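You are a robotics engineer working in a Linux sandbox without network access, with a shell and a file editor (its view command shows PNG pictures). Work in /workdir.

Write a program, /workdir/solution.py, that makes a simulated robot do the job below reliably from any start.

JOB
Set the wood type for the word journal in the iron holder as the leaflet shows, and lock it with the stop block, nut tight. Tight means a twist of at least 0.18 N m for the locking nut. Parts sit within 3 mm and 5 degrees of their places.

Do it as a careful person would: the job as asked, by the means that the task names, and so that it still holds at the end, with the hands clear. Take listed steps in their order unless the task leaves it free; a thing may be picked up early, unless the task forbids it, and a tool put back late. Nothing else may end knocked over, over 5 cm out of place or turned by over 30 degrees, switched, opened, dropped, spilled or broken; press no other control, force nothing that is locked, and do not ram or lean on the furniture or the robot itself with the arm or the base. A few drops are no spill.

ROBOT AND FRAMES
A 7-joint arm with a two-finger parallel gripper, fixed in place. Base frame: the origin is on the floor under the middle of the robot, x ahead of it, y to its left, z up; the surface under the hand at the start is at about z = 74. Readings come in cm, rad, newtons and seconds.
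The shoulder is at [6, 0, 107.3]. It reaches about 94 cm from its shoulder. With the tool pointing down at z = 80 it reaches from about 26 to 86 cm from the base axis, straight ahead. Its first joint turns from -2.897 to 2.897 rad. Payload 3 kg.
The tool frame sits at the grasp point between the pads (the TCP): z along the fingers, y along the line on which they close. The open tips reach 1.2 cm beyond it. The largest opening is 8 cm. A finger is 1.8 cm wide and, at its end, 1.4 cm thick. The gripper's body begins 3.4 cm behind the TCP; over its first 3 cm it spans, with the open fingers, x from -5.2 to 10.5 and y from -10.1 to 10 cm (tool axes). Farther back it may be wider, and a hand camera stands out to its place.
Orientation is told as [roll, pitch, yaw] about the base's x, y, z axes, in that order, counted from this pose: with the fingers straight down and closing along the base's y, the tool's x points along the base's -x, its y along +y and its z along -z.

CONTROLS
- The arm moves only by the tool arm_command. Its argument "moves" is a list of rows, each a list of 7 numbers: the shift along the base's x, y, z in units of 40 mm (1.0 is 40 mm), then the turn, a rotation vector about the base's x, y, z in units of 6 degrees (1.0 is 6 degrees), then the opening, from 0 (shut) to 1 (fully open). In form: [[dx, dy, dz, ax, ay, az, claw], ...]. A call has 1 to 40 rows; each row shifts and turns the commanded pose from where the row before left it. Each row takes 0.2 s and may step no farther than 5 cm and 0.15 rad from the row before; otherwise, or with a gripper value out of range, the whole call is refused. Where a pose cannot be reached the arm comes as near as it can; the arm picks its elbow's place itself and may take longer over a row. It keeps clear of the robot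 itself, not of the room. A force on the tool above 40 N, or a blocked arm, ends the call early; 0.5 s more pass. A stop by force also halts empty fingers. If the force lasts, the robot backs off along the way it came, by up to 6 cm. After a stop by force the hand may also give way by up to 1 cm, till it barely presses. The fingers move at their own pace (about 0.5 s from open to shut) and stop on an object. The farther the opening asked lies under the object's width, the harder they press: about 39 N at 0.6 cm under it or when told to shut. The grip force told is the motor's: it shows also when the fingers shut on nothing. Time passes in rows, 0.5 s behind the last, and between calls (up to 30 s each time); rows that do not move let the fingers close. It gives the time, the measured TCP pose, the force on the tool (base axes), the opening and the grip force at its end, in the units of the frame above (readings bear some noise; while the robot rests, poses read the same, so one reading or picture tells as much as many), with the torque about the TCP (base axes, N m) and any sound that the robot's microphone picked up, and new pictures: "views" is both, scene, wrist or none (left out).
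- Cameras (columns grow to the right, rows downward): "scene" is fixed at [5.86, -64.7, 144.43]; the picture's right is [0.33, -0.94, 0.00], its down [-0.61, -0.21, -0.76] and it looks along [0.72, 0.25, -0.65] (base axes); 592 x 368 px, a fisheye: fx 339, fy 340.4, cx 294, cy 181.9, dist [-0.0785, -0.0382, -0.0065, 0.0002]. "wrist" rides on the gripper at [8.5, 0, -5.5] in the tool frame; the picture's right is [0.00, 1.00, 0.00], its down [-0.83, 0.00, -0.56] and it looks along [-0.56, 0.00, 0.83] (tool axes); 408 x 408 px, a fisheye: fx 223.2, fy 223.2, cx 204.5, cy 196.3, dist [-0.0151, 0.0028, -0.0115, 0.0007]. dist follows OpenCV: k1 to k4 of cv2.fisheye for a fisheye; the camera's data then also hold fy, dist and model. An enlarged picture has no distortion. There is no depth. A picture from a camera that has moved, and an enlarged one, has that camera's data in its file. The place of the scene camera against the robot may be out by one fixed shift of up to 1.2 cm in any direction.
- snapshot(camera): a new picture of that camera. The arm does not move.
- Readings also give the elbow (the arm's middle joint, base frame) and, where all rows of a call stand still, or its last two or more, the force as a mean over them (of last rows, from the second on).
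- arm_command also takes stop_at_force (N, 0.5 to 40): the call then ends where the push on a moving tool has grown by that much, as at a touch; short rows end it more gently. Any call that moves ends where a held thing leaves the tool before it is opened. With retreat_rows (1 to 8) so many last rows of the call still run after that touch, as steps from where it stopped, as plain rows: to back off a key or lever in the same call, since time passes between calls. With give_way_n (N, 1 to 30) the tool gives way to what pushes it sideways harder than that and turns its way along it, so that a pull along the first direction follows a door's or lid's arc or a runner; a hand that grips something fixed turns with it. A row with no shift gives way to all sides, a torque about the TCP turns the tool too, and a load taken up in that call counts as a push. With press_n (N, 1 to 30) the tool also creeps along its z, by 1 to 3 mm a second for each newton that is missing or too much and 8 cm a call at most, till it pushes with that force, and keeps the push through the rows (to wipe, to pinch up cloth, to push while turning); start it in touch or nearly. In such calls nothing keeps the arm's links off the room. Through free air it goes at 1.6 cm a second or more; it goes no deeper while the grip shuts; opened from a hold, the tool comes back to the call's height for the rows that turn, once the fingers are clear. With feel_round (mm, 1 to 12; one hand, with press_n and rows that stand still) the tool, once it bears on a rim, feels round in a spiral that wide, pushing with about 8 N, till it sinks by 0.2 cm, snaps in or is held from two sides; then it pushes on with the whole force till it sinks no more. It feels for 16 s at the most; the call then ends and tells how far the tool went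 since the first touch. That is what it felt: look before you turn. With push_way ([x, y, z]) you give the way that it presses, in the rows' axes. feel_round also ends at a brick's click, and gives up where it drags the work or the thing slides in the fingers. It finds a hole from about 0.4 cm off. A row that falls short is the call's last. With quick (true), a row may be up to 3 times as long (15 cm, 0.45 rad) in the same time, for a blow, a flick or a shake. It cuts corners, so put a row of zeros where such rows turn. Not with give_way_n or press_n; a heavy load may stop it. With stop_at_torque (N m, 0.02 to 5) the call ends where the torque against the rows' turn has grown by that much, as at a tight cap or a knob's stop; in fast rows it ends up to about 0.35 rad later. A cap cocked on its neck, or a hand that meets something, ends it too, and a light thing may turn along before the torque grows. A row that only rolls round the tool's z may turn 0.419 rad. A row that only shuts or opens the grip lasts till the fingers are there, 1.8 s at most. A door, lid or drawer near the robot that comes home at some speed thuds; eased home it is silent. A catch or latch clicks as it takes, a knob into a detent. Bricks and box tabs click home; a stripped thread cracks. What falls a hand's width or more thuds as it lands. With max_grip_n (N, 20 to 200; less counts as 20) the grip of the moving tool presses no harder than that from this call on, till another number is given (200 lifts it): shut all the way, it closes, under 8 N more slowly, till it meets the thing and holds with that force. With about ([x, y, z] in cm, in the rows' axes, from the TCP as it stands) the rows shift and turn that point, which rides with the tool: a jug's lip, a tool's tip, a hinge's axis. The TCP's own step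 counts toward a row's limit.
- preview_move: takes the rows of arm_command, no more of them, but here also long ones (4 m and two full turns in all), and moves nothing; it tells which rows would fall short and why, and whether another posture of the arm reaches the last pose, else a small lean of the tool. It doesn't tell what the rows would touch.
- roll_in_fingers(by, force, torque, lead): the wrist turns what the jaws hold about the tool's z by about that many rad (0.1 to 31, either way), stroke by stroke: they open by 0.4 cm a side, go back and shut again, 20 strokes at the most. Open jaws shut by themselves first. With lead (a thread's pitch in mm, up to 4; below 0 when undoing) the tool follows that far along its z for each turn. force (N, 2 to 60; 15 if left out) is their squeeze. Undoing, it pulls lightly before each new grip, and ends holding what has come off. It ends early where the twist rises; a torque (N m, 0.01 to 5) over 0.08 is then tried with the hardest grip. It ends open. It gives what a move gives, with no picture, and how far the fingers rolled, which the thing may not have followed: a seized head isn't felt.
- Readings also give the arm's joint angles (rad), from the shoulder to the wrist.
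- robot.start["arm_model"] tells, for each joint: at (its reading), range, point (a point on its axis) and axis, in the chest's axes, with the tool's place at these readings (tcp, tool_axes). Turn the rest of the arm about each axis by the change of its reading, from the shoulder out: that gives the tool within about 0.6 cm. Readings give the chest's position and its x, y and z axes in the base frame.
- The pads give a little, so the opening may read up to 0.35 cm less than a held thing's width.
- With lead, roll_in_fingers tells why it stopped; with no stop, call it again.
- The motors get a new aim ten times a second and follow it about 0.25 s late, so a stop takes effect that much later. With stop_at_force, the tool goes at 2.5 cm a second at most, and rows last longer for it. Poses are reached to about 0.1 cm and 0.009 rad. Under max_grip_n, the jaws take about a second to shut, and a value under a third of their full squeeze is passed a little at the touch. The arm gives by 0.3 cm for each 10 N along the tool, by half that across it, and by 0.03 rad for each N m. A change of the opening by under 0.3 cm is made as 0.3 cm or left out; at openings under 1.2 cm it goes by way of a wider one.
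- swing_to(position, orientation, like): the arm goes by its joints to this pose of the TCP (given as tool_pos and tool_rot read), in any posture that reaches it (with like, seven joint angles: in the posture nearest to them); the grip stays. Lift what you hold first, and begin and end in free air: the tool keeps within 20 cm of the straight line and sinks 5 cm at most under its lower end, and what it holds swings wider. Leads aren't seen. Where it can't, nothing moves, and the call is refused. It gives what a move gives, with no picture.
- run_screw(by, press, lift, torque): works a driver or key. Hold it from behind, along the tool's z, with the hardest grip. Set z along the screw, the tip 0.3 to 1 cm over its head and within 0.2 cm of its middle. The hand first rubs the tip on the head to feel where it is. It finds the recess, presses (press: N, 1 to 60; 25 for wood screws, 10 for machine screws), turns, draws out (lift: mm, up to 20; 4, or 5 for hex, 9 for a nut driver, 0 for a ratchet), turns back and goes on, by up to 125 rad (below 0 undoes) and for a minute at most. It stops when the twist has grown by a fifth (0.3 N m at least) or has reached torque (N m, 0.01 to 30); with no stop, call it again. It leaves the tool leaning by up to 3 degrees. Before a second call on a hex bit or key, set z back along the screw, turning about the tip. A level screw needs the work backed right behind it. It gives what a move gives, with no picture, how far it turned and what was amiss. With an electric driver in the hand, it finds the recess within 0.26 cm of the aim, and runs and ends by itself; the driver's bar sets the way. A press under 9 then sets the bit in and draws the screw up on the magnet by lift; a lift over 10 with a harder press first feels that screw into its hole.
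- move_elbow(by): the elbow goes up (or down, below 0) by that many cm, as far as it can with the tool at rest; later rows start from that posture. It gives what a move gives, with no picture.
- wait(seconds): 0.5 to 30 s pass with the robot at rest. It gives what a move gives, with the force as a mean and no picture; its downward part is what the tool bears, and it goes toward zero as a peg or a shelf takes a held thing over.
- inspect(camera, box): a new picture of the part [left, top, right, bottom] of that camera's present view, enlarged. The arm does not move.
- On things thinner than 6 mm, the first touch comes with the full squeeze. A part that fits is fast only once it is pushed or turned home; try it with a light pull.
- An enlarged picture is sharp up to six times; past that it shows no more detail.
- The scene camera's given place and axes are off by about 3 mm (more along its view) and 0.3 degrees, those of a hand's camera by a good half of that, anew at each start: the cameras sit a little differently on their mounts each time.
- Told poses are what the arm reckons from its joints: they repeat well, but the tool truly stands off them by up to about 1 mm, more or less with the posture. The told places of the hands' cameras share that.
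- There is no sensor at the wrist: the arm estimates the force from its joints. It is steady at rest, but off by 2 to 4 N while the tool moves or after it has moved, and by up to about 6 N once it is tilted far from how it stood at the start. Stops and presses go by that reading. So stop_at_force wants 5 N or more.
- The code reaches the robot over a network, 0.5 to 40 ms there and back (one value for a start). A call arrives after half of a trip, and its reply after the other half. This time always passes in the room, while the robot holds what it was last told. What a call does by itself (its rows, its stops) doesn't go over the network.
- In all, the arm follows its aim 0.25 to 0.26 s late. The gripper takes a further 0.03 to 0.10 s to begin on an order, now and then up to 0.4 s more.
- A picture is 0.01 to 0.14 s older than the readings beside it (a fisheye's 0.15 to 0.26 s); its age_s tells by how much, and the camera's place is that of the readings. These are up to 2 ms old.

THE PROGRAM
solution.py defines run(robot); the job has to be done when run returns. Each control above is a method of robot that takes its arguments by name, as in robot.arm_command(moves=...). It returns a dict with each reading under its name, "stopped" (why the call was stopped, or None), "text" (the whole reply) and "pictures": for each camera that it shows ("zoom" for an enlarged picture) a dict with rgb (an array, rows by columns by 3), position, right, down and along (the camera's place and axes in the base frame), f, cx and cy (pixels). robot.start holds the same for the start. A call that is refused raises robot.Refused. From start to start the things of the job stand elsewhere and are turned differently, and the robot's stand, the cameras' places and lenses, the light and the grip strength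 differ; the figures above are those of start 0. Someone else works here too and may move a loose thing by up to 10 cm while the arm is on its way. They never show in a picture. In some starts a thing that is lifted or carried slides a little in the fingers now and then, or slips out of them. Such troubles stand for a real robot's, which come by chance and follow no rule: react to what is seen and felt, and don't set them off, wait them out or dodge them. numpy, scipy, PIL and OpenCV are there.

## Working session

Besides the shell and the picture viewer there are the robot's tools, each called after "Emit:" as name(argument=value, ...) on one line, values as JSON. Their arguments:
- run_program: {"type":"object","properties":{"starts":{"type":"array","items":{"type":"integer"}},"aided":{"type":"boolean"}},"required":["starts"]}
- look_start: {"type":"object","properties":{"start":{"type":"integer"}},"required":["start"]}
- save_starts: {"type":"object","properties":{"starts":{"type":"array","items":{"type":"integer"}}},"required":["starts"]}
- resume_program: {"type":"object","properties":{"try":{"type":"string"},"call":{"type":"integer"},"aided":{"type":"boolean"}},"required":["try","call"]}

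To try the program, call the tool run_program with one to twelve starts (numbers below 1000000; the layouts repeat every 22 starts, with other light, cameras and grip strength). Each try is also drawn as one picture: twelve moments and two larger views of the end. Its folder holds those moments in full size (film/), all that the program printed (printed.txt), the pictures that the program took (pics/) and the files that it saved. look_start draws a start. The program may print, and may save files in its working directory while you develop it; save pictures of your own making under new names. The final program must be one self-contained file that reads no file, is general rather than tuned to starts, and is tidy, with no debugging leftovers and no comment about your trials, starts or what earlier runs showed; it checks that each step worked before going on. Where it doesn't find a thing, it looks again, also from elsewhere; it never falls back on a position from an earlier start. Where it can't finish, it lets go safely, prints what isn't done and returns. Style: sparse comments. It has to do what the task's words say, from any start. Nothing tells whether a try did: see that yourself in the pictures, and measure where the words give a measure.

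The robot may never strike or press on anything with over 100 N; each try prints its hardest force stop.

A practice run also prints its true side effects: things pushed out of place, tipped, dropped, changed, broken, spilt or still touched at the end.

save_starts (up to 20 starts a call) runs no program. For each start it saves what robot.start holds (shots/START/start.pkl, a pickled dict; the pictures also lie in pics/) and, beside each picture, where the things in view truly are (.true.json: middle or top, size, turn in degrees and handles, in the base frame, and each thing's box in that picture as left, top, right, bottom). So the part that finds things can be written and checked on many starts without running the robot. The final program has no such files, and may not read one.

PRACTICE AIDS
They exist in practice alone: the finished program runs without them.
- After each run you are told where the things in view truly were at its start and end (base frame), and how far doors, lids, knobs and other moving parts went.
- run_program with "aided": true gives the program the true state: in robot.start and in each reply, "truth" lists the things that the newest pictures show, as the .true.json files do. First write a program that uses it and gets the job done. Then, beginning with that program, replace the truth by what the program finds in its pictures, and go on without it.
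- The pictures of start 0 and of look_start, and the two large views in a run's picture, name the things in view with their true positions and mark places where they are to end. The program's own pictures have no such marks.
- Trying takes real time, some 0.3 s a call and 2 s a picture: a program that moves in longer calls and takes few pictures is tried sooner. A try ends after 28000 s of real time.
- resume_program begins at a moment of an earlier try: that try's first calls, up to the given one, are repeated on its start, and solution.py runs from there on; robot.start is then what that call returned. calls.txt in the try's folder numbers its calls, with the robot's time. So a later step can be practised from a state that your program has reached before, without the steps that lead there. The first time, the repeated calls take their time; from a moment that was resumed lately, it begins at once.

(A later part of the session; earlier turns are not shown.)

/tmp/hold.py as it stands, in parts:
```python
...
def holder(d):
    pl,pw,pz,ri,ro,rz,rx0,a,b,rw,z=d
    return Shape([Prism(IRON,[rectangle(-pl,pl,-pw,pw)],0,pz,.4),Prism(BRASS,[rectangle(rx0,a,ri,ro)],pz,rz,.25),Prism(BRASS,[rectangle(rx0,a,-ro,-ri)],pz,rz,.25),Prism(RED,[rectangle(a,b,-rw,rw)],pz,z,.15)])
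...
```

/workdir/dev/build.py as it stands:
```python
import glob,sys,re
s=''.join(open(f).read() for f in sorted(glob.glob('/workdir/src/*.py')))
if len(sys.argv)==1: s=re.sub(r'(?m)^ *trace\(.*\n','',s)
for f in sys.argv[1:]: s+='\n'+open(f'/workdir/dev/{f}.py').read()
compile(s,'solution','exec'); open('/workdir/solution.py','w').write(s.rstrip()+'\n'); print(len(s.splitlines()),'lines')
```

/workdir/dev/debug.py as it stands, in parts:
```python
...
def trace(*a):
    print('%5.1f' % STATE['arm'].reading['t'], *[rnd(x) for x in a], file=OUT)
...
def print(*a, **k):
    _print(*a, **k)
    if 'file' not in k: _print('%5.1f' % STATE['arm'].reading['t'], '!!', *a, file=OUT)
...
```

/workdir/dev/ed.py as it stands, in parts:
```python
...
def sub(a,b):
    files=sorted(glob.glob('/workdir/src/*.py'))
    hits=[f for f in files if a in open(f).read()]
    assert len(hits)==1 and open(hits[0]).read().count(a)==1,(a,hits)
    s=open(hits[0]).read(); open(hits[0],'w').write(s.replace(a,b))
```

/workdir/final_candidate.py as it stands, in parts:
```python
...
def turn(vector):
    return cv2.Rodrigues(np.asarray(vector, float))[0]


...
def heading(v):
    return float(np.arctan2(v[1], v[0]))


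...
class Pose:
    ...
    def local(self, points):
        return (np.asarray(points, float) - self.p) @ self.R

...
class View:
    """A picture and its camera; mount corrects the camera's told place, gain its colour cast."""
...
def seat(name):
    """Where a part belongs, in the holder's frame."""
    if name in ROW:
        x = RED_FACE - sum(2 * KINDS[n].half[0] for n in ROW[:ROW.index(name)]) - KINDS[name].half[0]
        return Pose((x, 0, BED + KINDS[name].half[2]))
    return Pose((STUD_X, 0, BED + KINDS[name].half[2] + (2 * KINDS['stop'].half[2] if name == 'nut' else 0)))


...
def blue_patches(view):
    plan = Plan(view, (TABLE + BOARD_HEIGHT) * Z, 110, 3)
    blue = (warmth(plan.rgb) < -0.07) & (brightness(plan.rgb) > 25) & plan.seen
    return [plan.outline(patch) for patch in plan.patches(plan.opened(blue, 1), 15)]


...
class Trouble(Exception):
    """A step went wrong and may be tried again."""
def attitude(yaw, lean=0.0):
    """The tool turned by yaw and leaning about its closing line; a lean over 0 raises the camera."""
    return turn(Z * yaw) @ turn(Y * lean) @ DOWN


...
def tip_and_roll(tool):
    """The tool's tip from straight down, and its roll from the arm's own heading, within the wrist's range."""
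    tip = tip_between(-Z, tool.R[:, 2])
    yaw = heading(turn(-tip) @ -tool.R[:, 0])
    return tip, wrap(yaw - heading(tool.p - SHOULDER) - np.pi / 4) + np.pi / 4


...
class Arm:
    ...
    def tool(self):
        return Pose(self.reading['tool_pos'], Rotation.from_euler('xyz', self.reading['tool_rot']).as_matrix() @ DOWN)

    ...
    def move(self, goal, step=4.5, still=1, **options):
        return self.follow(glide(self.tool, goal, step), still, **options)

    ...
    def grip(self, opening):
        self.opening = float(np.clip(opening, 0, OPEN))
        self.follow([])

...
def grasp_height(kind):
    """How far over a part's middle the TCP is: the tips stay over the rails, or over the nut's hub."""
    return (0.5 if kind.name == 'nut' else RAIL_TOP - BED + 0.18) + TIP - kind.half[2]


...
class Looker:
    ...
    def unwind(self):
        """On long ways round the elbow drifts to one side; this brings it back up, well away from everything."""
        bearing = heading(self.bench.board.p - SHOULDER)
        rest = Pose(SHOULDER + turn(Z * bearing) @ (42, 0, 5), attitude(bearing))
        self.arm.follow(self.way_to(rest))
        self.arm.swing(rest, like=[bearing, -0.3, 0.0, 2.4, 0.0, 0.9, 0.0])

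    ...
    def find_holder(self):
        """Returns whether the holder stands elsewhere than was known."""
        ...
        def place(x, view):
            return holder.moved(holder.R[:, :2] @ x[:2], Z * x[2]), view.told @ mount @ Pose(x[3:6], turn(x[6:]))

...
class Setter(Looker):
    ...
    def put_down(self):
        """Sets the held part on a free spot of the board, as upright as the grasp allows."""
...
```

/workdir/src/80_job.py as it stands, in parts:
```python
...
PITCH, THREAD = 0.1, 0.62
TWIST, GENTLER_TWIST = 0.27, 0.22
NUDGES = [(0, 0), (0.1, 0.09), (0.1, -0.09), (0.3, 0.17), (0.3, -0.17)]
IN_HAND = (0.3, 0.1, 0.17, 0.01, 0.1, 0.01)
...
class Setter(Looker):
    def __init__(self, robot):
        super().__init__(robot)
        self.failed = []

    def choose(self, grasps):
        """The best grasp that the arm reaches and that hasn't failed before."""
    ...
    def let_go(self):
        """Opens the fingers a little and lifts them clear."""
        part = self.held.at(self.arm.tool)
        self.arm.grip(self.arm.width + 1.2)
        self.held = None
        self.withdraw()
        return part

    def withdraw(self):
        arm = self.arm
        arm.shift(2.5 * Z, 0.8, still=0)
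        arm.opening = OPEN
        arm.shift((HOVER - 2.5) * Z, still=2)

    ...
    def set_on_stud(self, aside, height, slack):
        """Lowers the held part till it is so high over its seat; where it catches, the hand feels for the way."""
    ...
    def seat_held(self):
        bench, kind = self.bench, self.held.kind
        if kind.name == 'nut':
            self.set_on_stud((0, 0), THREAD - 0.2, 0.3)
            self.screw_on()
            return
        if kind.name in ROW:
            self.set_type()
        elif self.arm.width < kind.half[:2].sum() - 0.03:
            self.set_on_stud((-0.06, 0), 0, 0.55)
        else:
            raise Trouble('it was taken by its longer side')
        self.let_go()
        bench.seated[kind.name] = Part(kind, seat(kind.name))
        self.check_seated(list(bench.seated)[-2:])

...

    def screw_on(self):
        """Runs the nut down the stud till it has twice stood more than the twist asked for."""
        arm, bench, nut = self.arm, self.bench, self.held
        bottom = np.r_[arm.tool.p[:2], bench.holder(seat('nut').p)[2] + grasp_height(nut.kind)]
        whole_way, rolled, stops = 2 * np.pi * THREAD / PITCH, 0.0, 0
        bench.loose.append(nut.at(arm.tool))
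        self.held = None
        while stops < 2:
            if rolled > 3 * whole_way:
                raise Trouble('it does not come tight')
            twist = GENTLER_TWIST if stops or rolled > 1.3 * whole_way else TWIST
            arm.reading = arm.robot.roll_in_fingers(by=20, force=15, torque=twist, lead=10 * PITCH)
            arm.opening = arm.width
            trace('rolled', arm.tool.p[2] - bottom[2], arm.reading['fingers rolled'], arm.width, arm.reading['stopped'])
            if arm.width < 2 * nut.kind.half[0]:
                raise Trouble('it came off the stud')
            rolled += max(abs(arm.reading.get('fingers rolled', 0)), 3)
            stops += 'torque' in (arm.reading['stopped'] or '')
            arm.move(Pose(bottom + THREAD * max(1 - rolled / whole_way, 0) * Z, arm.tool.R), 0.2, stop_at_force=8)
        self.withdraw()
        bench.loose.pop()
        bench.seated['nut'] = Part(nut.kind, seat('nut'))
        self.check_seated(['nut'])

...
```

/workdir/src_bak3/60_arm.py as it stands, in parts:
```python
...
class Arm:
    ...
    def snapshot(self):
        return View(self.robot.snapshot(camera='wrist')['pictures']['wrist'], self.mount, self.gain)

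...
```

Emit:
resume_program(try="032_start5020", call=381)

```text
start 5020: the program ran to its end; ended at 720 s after 1 calls; force stops 0; side effects: ty nut is still touched; picture: runs/035_start5020/film.png
truly, at the start (base frame, cm): letter j block middle [80.7, -0.8, 75.2], turned -94.0 degrees; letter o block middle [57.5, 61.1, 76.1], turned 54.0 degrees; letter u block middle [65.8, -9.5, 75.2], turned -18.0 degrees; letter r block middle [71.9, 60.1, 76.1], turned -103.0 degrees; letter n block middle [74.8, 10.5, 76.1], turned -173.0 degrees; letter a block middle [54.9, 55.4, 76.1], turned -166.0 degrees; letter l block middle [79.5, 26.9, 75.2], turned -175.0 degrees; flower block middle [56.9, -3.4, 76.1], turned -148.0 degrees; stop block middle [70.2, 39.5, 75.9], turned 98.0 degrees; locking nut middle [75.8, 21.8, 75.6], turned -90.0 degrees; brown muslin middle [56.0, -23.3, 76.6], its own corners [[53.9, -23.8, 74.1], [57.5, -31.0, 74.8], [53.3, -17.5, 79.5], [59.1, -11.4, 74.1]], 13% lying open; letter e block middle [63.5, 8.5, 76.1], turned -90.0 degrees
truly, at the end (base frame, cm): letter j block middle [62.5, 18.1, 77.3], turned -90.0 degrees; letter o block middle [62.5, 20.1, 77.3], turned 90.0 degrees; letter n block middle [62.5, 27.2, 77.3], turned -90.0 degrees; letter a block middle [62.5, 29.8, 77.3], turned -90.0 degrees; letter l block middle [62.5, 32.1, 77.3], turned -90.0 degrees; flower block middle [62.5, 34.4, 77.3], turned -90.0 degrees; stop block middle [62.5, 37.7, 77.1], turned 90.0 degrees; locking nut middle [62.5, 37.8, 78.8], turned -59.0 degrees; iron type holder middle [62.5, 28.5, 77.0], turned -90.0 degrees; blue project board middle [64.5, 28.5, 74.4], turned -90.0 degrees; letter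 t block middle [63.5, 48.5, 76.1], turned -90.0 degrees; letter e block middle [63.5, 8.5, 76.1], turned -90.0 degrees; type leaflet middle [91.5, 28.5, 87.3], turned -90.0 degrees; yellow t-shirt middle [59.3, 79.9, 77.2], its own corners (two of the hem, then the upper outer ends) [[51.4, 79.5, 74.1], [58.6, 80.3, 74.1], [64.2, 70.1, 74.1], [53.8, 87.6, 74.1]], the middle of its top edge [67.7, 77.7, 74.5], 20% lying open
start {'t': 676.3, 'stopped': None, 'tool_pos': [62.53, 37.76, 79.83], 'tool_rot': [0.002, -0.012, 1.66], 'moment': [0.17, 0.1, 0.04], 'gripper_width': 3.71, 'grip_force': 0.0, 'joint angles': [0.281, 0.808, 0.346, 1.656, -0.356, 0.735, -0.866], 'fingers rolled': None, 'strokes': None}
0 {'t': 719.5, 'stopped': 'the arm has no room for the strokes', 'tool_pos': [62.5, 37.7, 79.98], 'tool_rot': [-0.007, 0.012, -2.126], 'moment': [-0.16, -0.09, 0.09], 'gripper_width': 2.41, 'grip_force': 18.0, 'joint angles': [1.482, 1.36, -1.237, 1.581, 1.365, 1.244, 2.094], 'fingers rolled': 3.368, 'strokes': 9}
```

```bash
cd /workdir; cat > solution.py <<'E'
import numpy as np
def run(robot):
    def step(deg, o):
        r = robot.arm_command(moves=[[0,0,0,0,0,deg/6,o]] + [[0,0,0,0,0,0,o]]*2)
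        return r
    w = robot.start['gripper_width']/8
    print('free', [step(-3, w)['moment'][2] for _ in range(5)], [step(3, w)['moment'][2] for _ in range(5)])
    r = robot.arm_command(moves=[[0,0,0,0,0,0,0]]*5); print(r['gripper_width'], r['grip_force'], r['moment'])
    a = [step(-3, 0) for _ in range(14)]
    print('tighten', [(round(np.degrees(r['tool_rot'][2])), r['moment'][2]) for r in a])
    a = [step(2, 0) for _ in range(22)]
    print('loosen', [(round(np.degrees(r['tool_rot'][2])), r['moment'][2]) for r in a])
    a = [step(-3, 0) for _ in range(22)]
    print('tighten', [(round(np.degrees(r['tool_rot'][2])), r['moment'][2]) for r in a])
E
```

```text
(no output)
```

Emit:
resume_program(try="032_start5020", call=381)

```text
start 5020: the program ran to its end; ended at 756 s after 69 calls; force stops 0; side effects: ty nut is still touched; picture: runs/036_start5020/film.png
truly, at the start (base frame, cm): letter j block middle [80.7, -0.8, 75.2], turned -94.0 degrees; letter o block middle [57.5, 61.1, 76.1], turned 54.0 degrees; letter u block middle [65.8, -9.5, 75.2], turned -18.0 degrees; letter r block middle [71.9, 60.1, 76.1], turned -103.0 degrees; letter n block middle [74.8, 10.5, 76.1], turned -173.0 degrees; letter a block middle [54.9, 55.4, 76.1], turned -166.0 degrees; letter l block middle [79.5, 26.9, 75.2], turned -175.0 degrees; flower block middle [56.9, -3.4, 76.1], turned -148.0 degrees; stop block middle [70.2, 39.5, 75.9], turned 98.0 degrees; locking nut middle [75.8, 21.8, 75.6], turned -90.0 degrees; brown muslin middle [56.0, -23.3, 76.6], its own corners [[53.9, -23.8, 74.1], [57.5, -31.0, 74.8], [53.3, -17.5, 79.5], [59.1, -11.4, 74.1]], 13% lying open; letter e block middle [63.5, 8.5, 76.1], turned -90.0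 degrees
truly, at the end (base frame, cm): letter u block middle [62.5, 22.5, 77.3], turned -90.0 degrees; letter r block middle [62.5, 24.8, 77.3], turned -90.0 degrees; letter n block middle [62.5, 27.2, 77.3], turned -90.0 degrees; letter a block middle [62.5, 29.8, 77.3], turned -90.0 degrees; letter l block middle [62.5, 32.1, 77.3], turned -90.0 degrees; flower block middle [62.5, 34.4, 77.3], turned -90.0 degrees; stop block middle [62.6, 37.7, 77.1], turned 90.0 degrees; locking nut middle [62.5, 37.8, 78.8], turned -67.0 degrees; iron type holder middle [62.5, 28.5, 77.0], turned -90.0 degrees; blue project board middle [64.5, 28.5, 74.4], turned -90.0 degrees; letter t block middle [63.5, 48.5, 76.1], turned -90.0 degrees; type leaflet middle [91.5, 28.5, 87.3], turned -90.0 degrees; yellow t-shirt middle [59.3, 79.9, 77.2], its own corners (two of the hem, then the upper outer ends) [[51.4, 79.5, 74.1], [58.6, 80.3, 74.1], [64.2, 70.1, 74.1], [53.8, 87.6, 74.1]], the middle of its top edge [67.7, 77.7, 74.5], 20% lying open
free [0.1, 0.14, 0.21, 0.15, 0.08] [0.05, 0.19, 0.16, 0.19, 0.16]
2.38 31.1 [-0.26, 0.05, 0.3]
tighten [(93, 0.32), (90, 0.39), (87, 0.36), (83, 0.46), (80, 0.29), (77, 0.36), (74, 0.28), (71, 0.2), (68, 0.28), (65, 0.21), (62, 0.07), (59, 0.08), (56, -0.01), (53, -0.09)]
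loosen [(54, -0.16), (57, -0.12), (58, -0.19), (61, 0.03), (63, -0.02), (65, -0.06), (67, 0.03), (69, 0.04), (71, 0.04), (73, 0.01), (75, 0.13), (77, 0.11), (79, 0.09), (81, 0.08), (83, 0.09), (85, 0.1), (87, 0.12), (89, 0.07), (91, 0.06), (93, 0.09), (95, 0.2), (97, 0.15)]
tighten [(94, 0.22), (91, 0.11), (88, 0.06), (85, 0.08), (82, 0.14), (79, 0.12), (76, 0.14), (73, 0.13), (70, 0.23), (67, 0.2), (65, 0.25), (61, 0.22), (58, 0.25), (55, 0.24), (53, 0.24), (50, 0.43), (47, 0.43), (44, 0.38), (41, 0.59), (37, 0.56), (34, 0.44), (32, 0.42)]
```

```bash
cd /workdir; cat > solution.py <<'E'
import numpy as np
def run(robot):
    def nut():
        t = robot.snapshot(camera='wrist').get('truth') or []
        t = t['things'] if isinstance(t, dict) else t
        return [{k: v for k, v in x.items() if k not in ('box', 'name', 'size')} for x in t if 'nut' in x['name']]
    def roll(by, torque, force=15):
        r = robot.roll_in_fingers(by=by, force=force, torque=torque, lead=1.0 if by > 0 else 0.0)
        print(by, torque, {k: r.get(k) for k in ('t', 'stopped', 'tool_rot', 'gripper_width', 'fingers rolled', 'strokes')}, r['tool_pos'][2], nut())
    print(nut())
    r = robot.arm_command(moves=[[0,0,0,0,0,0,0]]*5)
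    r = robot.arm_command(moves=[[0,0,0,0,0,1,0]]*12 + [[0,0,0,0,0,0,0.47]]*5 + [[0,0,0,0,0,-1,0.47]]*12)
    print('loosened', nut())
    for t in (0.05, 0.08, 0.12, 0.15, 0.18, 0.2, 0.22, 0.25, 0.27):
        roll(2, t)
E
```

```text
(no output)
```

Emit:
resume_program(try="032_start5020", call=381, aided=true)

```text
start 5020: the program ran to its end; ended at 795 s after 22 calls; force stops 0; side effects: none; picture: runs/037_start5020/film.png
truly, at the start (base frame, cm): letter j block middle [80.7, -0.8, 75.2], turned -94.0 degrees; letter o block middle [57.5, 61.1, 76.1], turned 54.0 degrees; letter u block middle [65.8, -9.5, 75.2], turned -18.0 degrees; letter r block middle [71.9, 60.1, 76.1], turned -103.0 degrees; letter n block middle [74.8, 10.5, 76.1], turned -173.0 degrees; letter a block middle [54.9, 55.4, 76.1], turned -166.0 degrees; letter l block middle [79.5, 26.9, 75.2], turned -175.0 degrees; flower block middle [56.9, -3.4, 76.1], turned -148.0 degrees; stop block middle [70.2, 39.5, 75.9], turned 98.0 degrees; locking nut middle [75.8, 21.8, 75.6], turned -90.0 degrees; brown muslin middle [56.0, -23.3, 76.6], its own corners [[53.9, -23.8, 74.1], [57.5, -31.0, 74.8], [53.3, -17.5, 79.5], [59.1, -11.4, 74.1]], 13% lying open; letter e block middle [63.5, 8.5, 76.1], turned -90.0 degrees
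truly, at the end (base frame, cm): letter u block middle [62.5, 22.5, 77.3], turned -90.0 degrees; letter r block middle [62.5, 24.8, 77.3], turned -90.0 degrees; letter n block middle [62.5, 27.2, 77.3], turned -90.0 degrees; letter a block middle [62.5, 29.8, 77.3], turned -90.0 degrees; letter l block middle [62.6, 32.1, 77.3], turned -90.0 degrees; flower block middle [62.5, 34.4, 77.3], turned -90.0 degrees; stop block middle [62.6, 37.7, 77.1], turned 90.0 degrees; locking nut middle [62.6, 37.8, 78.8], turned -58.0 degrees; iron type holder middle [62.5, 28.5, 77.0], turned -90.0 degrees; blue project board middle [64.5, 28.5, 74.4], turned -90.0 degrees; letter t block middle [63.5, 48.5, 76.1], turned -90.0 degrees; type leaflet middle [91.5, 28.5, 87.3], turned -90.0 degrees; yellow t-shirt middle [59.3, 79.9, 77.2], its own corners (two of the hem, then the upper outer ends) [[51.4, 79.5, 74.1], [58.6, 80.3, 74.1], [64.2, 70.1, 74.1], [53.8, 87.6, 74.1]], the middle of its top edge [67.7, 77.7, 74.5], 20% lying open
re': [62.5, 37.8, 78.9], 'yaw': 8.0, 'tilt': 0, 'foot_top_z': [78.1, 79.6]}]
2 0.05 {'t': 698.9, 'stopped': 'the twist at the wrist rose to the torque asked for', 'tool_rot': [0.002, -0.016, 1.487], 'gripper_width': 3.97, 'fingers rolled': 0.489, 'strokes': 2} 79.85 [{'centre': [62.5, 37.8, 78.8], 'yaw': -28.0, 'tilt': 0, 'foot_top_z': [78.1, 79.6]}]
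2 0.08 {'t': 710.5, 'stopped': 'the twist at the wrist rose to the torque asked for', 'tool_rot': [0.002, -0.016, 1.34], 'gripper_width': 3.77, 'fingers rolled': 0.035, 'strokes': 2} 79.85 [{'centre': [62.5, 37.8, 78.8], 'yaw': -36.0, 'tilt': 0, 'foot_top_z': [78.1, 79.6]}]
2 0.12 {'t': 722.2, 'stopped': 'the twist at the wrist rose to the torque asked for', 'tool_rot': [0.002, -0.017, 1.197], 'gripper_width': 3.77, 'fingers rolled': 0.017, 'strokes': 2} 79.85 [{'centre': [62.5, 37.8, 78.8], 'yaw': -44.0, 'tilt': 0, 'foot_top_z': [78.1, 79.6]}]
2 0.15 {'t': 733.4, 'stopped': 'the twist at the wrist rose to the torque asked for', 'tool_rot': [0.0, -0.017, 1.143], 'gripper_width': 3.77, 'fingers rolled': 0.035, 'strokes': 2} 79.85 [{'centre': [62.5, 37.8, 78.8], 'yaw': -47.0, 'tilt': 0, 'foot_top_z': [78.1, 79.6]}]
2 0.18 {'t': 744.3, 'stopped': 'the twist at the wrist rose to the torque asked for', 'tool_rot': [0.0, -0.018, 1.057], 'gripper_width': 3.77, 'fingers rolled': 0.035, 'strokes': 2} 79.84 [{'centre': [62.5, 37.8, 78.8], 'yaw': -53.0, 'tilt': 0, 'foot_top_z': [78.1, 79.6]}]
2 0.2 {'t': 755.8, 'stopped': 'the twist at the wrist rose to the torque asked for', 'tool_rot': [0.0, -0.019, 1.024], 'gripper_width': 3.77, 'fingers rolled': 0.035, 'strokes': 2} 79.85 [{'centre': [62.5, 37.8, 78.8], 'yaw': -54.0, 'tilt': 0, 'foot_top_z': [78.1, 79.6]}]
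2 0.22 {'t': 767.3, 'stopped': 'the twist at the wrist rose to the torque asked for', 'tool_rot': [0.0, -0.021, 0.976], 'gripper_width': 3.77, 'fingers rolled': 0.017, 'strokes': 2} 79.86 [{'centre': [62.5, 37.8, 78.8], 'yaw': -57.0, 'tilt': 0, 'foot_top_z': [78.1, 79.6]}]
2 0.25 {'t': 778.8, 'stopped': 'the twist at the wrist rose to the torque asked for', 'tool_rot': [0.0, -0.021, 0.944], 'gripper_width': 3.77, 'fingers rolled': 0.035, 'strokes': 2} 79.88 [{'centre': [62.6, 37.8, 78.8], 'yaw': -58.0, 'tilt': 0, 'foot_top_z': [78.1, 79.6]}]
2 0.27 {'t': 794.8, 'stopped': None, 'tool_rot': [0.017, 0.007, -1.059], 'gripper_width': 3.74, 'fingers rolled': 2.007, 'strokes': 3} 79.88 [{'centre': [62.6, 37.8, 78.8], 'yaw': -58.0, 'tilt': 0, 'foot_top_z': [78.1, 79.6]}]
```

```bash
cd /workdir; cp -r src src_bak5; cat dev/ed.py; python3 - <<'E'
import sys; sys.path.insert(0,'dev')
from ed import sub
sub("TWIST, GENTLER_TWIST = 0.27, 0.22\n", "SNUG, TWISTS = 0.07, [0.27, 0.24, 0.22, 0.22] + [0.2] * 6\n")
s=open('src/80_job.py').read()
a=s.index("    def screw_on(self):"); b=s.index("        self.withdraw()\n        bench.loose.pop()")
s=s[:a]+'''    def roll_nut(self, by, twist):
        """Returns whether the nut stood the twist; the fingers end open."""
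        arm, radius = self.arm, KINDS['nut'].half[0]
        arm.reading = arm.robot.roll_in_fingers(by=by, force=15, torque=twist, lead=10 * PITCH)
        trace('rolled', twist, arm.tool.p[2], arm.reading.get('fingers rolled'), arm.reading.get('strokes'), arm.width, tip_and_roll(arm.tool)[1] / DEG, arm.reading['stopped'])
        stood, rolled = 'torque' in (arm.reading['stopped'] or ''), abs(arm.reading.get('fingers rolled', 0))
        if arm.width < radius:
            raise Trouble('it came off the stud')
        arm.grip(2 * radius + 1.2)
        return stood, rolled

    def screw_on(self, height):
        """Runs the nut down from so high over its seat, till it has twice stood more than the twist asked for."""
        arm, bench, nut = self.arm, self.bench, self.held.at(self.arm.tool)
        bottom = np.r_[nut.pose.p[:2], bench.holder(seat('nut').p)[2] + grasp_height(nut.kind)]
        bench.loose.append(nut)
        self.held = None
        twists, is_down, proofs = list(TWISTS), False, 0
        while proofs < 2:
            if height < -2 * THREAD or not twists:
                raise Trouble('it does not come tight')
            # The fingers may slide on a tight nut, so a hard turn is kept short and begun with room for the wrist.
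            stood, rolled = self.roll_nut(1.2, twists.pop(0)) if is_down else self.roll_nut(20, SNUG)
            proofs += is_down and stood
            is_down, height = stood, height - PITCH * max(rolled, 1) / (2 * np.pi)
            start = Pose(bottom + max(height, 0) * Z, attitude(heading(bottom - SHOULDER) + np.pi / 2))
            arm.move(start, 0.2, stop_at_force=8)
            trace('centred', height, arm.tool.p - start.p, tip_and_roll(arm.tool)[1] / DEG, arm.reading['stopped'], arm.reading['joint angles'])
'''+s[b:]
open('src/80_job.py','w').write(s)
sub('"""Returns whether the nut stood the twist; the fingers end open."""','"""Returns whether the nut stood the twist, and how far the fingers rolled; they end open."""')
sub("""            self.set_on_stud((0, 0), THREAD - 0.2, 0.3)
            self.screw_on()""","""            self.set_on_stud((0, 0), THREAD - 0.2, 0.3)
            self.screw_on(THREAD)""")
sub("""            self.screw_on()
        else:""","""            self.screw_on(local.pose.p[2] - place.p[2])
        else:""")
sub("""        self.failed = []
        raise Trouble('the hand has no room to take it')""","""        self.failed = []
        self.unwind()
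        raise Trouble('the hand has no room or reach to take it')""")
E
python3 dev/build.py debug
```

```text
import glob
def sub(a,b):
    files=sorted(glob.glob('/workdir/src/*.py'))
    hits=[f for f in files if a in open(f).read()]
    assert len(hits)==1 and open(hits[0]).read().count(a)==1,(a,hits)
    s=open(hits[0]).read(); open(hits[0],'w').write(s.replace(a,b))
1835 lines
```

Emit:
resume_program(try="032_start5020", call=385)

```text
start 5020: the program ran to its end; ended at 725 s after 2 calls; force stops 0; side effects: none; picture: runs/038_start5020/film.png
truly, at the start (base frame, cm): letter j block middle [80.7, -0.8, 75.2], turned -94.0 degrees; letter o block middle [57.5, 61.1, 76.1], turned 54.0 degrees; letter u block middle [65.8, -9.5, 75.2], turned -18.0 degrees; letter r block middle [71.9, 60.1, 76.1], turned -103.0 degrees; letter n block middle [74.8, 10.5, 76.1], turned -173.0 degrees; letter a block middle [54.9, 55.4, 76.1], turned -166.0 degrees; letter l block middle [79.5, 26.9, 75.2], turned -175.0 degrees; flower block middle [56.9, -3.4, 76.1], turned -148.0 degrees; stop block middle [70.2, 39.5, 75.9], turned 98.0 degrees; locking nut middle [75.8, 21.8, 75.6], turned -90.0 degrees; brown muslin middle [56.0, -23.3, 76.6], its own corners [[53.9, -23.8, 74.1], [57.5, -31.0, 74.8], [53.3, -17.5, 79.5], [59.1, -11.4, 74.1]], 13% lying open; letter e block middle [63.5, 8.5, 76.1], turned -90.0 degrees
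truly, at the end (base frame, cm): letter j block middle [62.5, 18.1, 77.3], turned -90.0 degrees; letter o block middle [62.5, 20.1, 77.3], turned 90.0 degrees; letter u block middle [62.5, 22.5, 77.3], turned -90.0 degrees; letter r block middle [62.5, 24.8, 77.3], turned -90.0 degrees; letter n block middle [62.5, 27.2, 77.3], turned -90.0 degrees; letter a block middle [62.5, 29.8, 77.3], turned -90.0 degrees; letter l block middle [62.5, 32.1, 77.3], turned -90.0 degrees; flower block middle [62.5, 34.4, 77.3], turned -90.0 degrees; stop block middle [62.5, 37.7, 77.1], turned 90.0 degrees; locking nut middle [62.5, 37.8, 78.8], turned -59.0 degrees; iron type holder middle [62.5, 28.5, 77.0], turned -90.0 degrees; blue project board middle [64.5, 28.5, 74.4], turned -90.0 degrees; letter t block middle [63.5, 48.5, 76.1], turned -90.0 degrees; type leaflet middle [91.5, 28.5, 87.3], turned -90.0 degrees; letter e block middle [63.5, 8.5, 76.1], turned -90.0 degrees; yellow t-shirt middle [59.3, 79.9, 77.2], its own corners (two of the hem, then the upper outer ends) [[51.4, 79.5, 74.1], [58.6, 80.3, 74.1], [64.2, 70.1, 74.1], [53.8, 87.6, 74.1]], the middle of its top edge [67.7, 77.7, 74.5], 20% lying open
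While looking round: the arm fell short of its goal.
Traceback (most recent call last):
  File "solution.py", line 1831, in run
    try: _run(Spy(robot))
         ~~~~^^^^^^^^^^^^
  File "solution.py", line 1782, in run
    stage()
    ~~~~~^^
  File "solution.py", line 1756, in work
    if not any(attempt('looking round', self.prepare) for _ in range(3)):
           ~~~^^^^^^^^^^^^^^^^^^^^^^^^^^^^^^^^^^^^^^^^^^^^^^^^^^^^^^^^^^
  File "solution.py", line 1756, in <genexpr>
    if not any(attempt('looking round', self.prepare) for _ in range(3)):
               ~~~~~~~^^^^^^^^^^^^^^^^^^^^^^^^^^^^^^^
  File "solution.py", line 1446, in attempt
    step(*arguments)
    ~~~~^^^^^^^^^^^^
  File "solution.py", line 1192, in prepare
    overview = self.find_board()
  File "solution.py", line 1205, in find_board
    patches = blue_patches(View(arm.reading['pictures']['wrist']))
                                ~~~~~~~~~~~~~~~~~~~~~~~^^^^^^^^^
KeyError: 'wrist'
```

```bash
cd /workdir; python3 - <<'E'
import sys; sys.path.insert(0,'dev')
from ed import sub
sub("patches = blue_patches(View(arm.reading['pictures']['wrist']))","patches = blue_patches(View(arm.robot.start['pictures']['wrist']))")
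sub("""        self.failed = []
        self.unwind()
        raise""","""        self.failed = []
        raise""")
sub("""            self.put_down()
        if self.find_holder():""","""            self.put_down()
        self.unwind()
        if self.find_holder():""")
sub('"""Gets the hand clear and empty, and finds out how the holder and the row stand."""','"""Gets the hand clear and empty and the arm upright, and finds out how the holder and the row stand."""')
E
cat > dev/unwind_first.py <<'E'
_prep = Setter.prepare
def prepare(self):
    if not self.bench.board.p.any():
        self.bench.board = Pose((64.5, 28.5, 74.9)); self.bench.holder = Pose((62.5, 28.5, 74.9), turn(-Z * np.pi / 2))
        self.unwind(); self.bench.holder = Pose()
    _prep(self)
Setter.prepare = prepare
E
python3 dev/build.py debug unwind_first
```

```text
1843 lines
```

Emit:
resume_program(try="032_start5020", call=385)

```text
start 5020: the program ran to its end; ended at 2389 s after 1398 calls; force stops 9, the hardest at 40 N; side effects: none; picture: runs/039_start5020/film.png
truly, at the start (base frame, cm): letter j block middle [80.7, -0.8, 75.2], turned -94.0 degrees; letter o block middle [57.5, 61.1, 76.1], turned 54.0 degrees; letter u block middle [65.8, -9.5, 75.2], turned -18.0 degrees; letter r block middle [71.9, 60.1, 76.1], turned -103.0 degrees; letter n block middle [74.8, 10.5, 76.1], turned -173.0 degrees; letter a block middle [54.9, 55.4, 76.1], turned -166.0 degrees; letter l block middle [79.5, 26.9, 75.2], turned -175.0 degrees; flower block middle [56.9, -3.4, 76.1], turned -148.0 degrees; stop block middle [70.2, 39.5, 75.9], turned 98.0 degrees; locking nut middle [75.8, 21.8, 75.6], turned -90.0 degrees; brown muslin middle [56.0, -23.3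, 76.6], its own corners [[53.9, -23.8, 74.1], [57.5, -31.0, 74.8], [53.3, -17.5, 79.5], [59.1, -11.4, 74.1]], 13% lying open; letter e block middle [63.5, 8.5, 76.1], turned -90.0 degrees
truly, at the end (base frame, cm): letter j block middle [47.0, -5.2, 77.3], turned -161.0 degrees; letter o block middle [48.8, -4.6, 77.3], turned 19.0 degrees; letter u block middle [51.1, -3.8, 77.3], turned -161.0 degrees; letter r block middle [53.3, -3.1, 77.3], turned -161.0 degrees; letter n block middle [55.6, -2.3, 77.3], turned -161.0 degrees; letter a block middle [58.0, -1.4, 77.3], turned -161.0 degrees; letter l block middle [60.2, -0.7, 77.3], turned -161.0 degrees; flower block middle [42.3, -4.7, 75.2], turned -161.0 degrees; stop block middle [65.5, 1.1, 77.1], turned 18.0 degrees; locking nut middle [65.6, 1.1, 78.9], turned 22.0 degrees; iron type holder middle [56.8, -1.9, 77.0], turned -161.0 degrees; letter e block middle [59.4, -6.9, 74.9], turned 135.0 degrees; brown muslin middle [56.0, -23.3, 76.6], its own corners [[53.9, -23.8, 74.1], [57.5, -31.0, 74.8], [53.3, -17.5, 79.5], [59.1, -11.4, 74.1]], 13% lying open; blue project board middle [64.5, 28.4, 74.4], turned -90.0 degrees; type leaflet middle [91.5, 28.5, 87.3], turned -90.0 degrees
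ers did not get it.
While setting the A block: the fingers did not get it.
While setting the A block: the fingers did not get it.
While setting the L block: the fingers did not get it.
While setting the L block: the fingers did not get it.
While setting the L block: the fingers did not get it.
While setting the L block: the fingers did not get it.
While setting the L block: the fingers did not get it.
While setting the L block: stopped in row 7: the held thing left the tool; the commanded pose is now the measured one.
While setting the flower block: the fingers did not get it.
While setting the flower block: the fingers did not get it.
While setting the flower block: the fingers did not get it.
While setting the flower block: the arm fell short of its goal.
While recovering: the arm fell short of its goal.
While recovering: the arm fell short of its goal.
While recovering: stopped in row 5: the force on the tool passed its limit at 40 N (the readings are from after the stop); the commanded pose is now the measured one.
While recovering: stopped in row 5: the force on the tool passed its limit at 40 N (the readings are from after the stop); the commanded pose is now the measured one.
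While recovering: stopped in row 5: the force on the tool passed its limit at 40 N (the readings are from after the stop); the commanded pose is now the measured one.
While recovering: stopped in row 5: the force on the tool passed its limit at 40 N (the readings are from after the stop); the commanded pose is now the measured one.
While recovering: stopped in row 5: the force on the tool passed its limit at 40 N (the readings are from after the stop); the commanded pose is now the measured one.
While recovering: stopped in row 5: the force on the tool passed its limit at 40 N (the readings are from after the stop); the commanded pose is now the measured one.
While recovering: stopped in row 6: the force on the tool passed its limit at 40 N (the readings are from after the stop); the commanded pose is now the measured one.
While recovering: the arm fell short of its goal.
While recovering: the arm fell short of its goal.
While recovering: the arm fell short of its goal.
While recovering: the arm fell short of its goal.
Gave up: the flower block could not be set.
While letting go: stopped in row 5: the force on the tool passed its limit at 40 N (the readings are from after the stop); the commanded pose is now the measured one.
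Not set: the flower block, the stop block, the nut.
```

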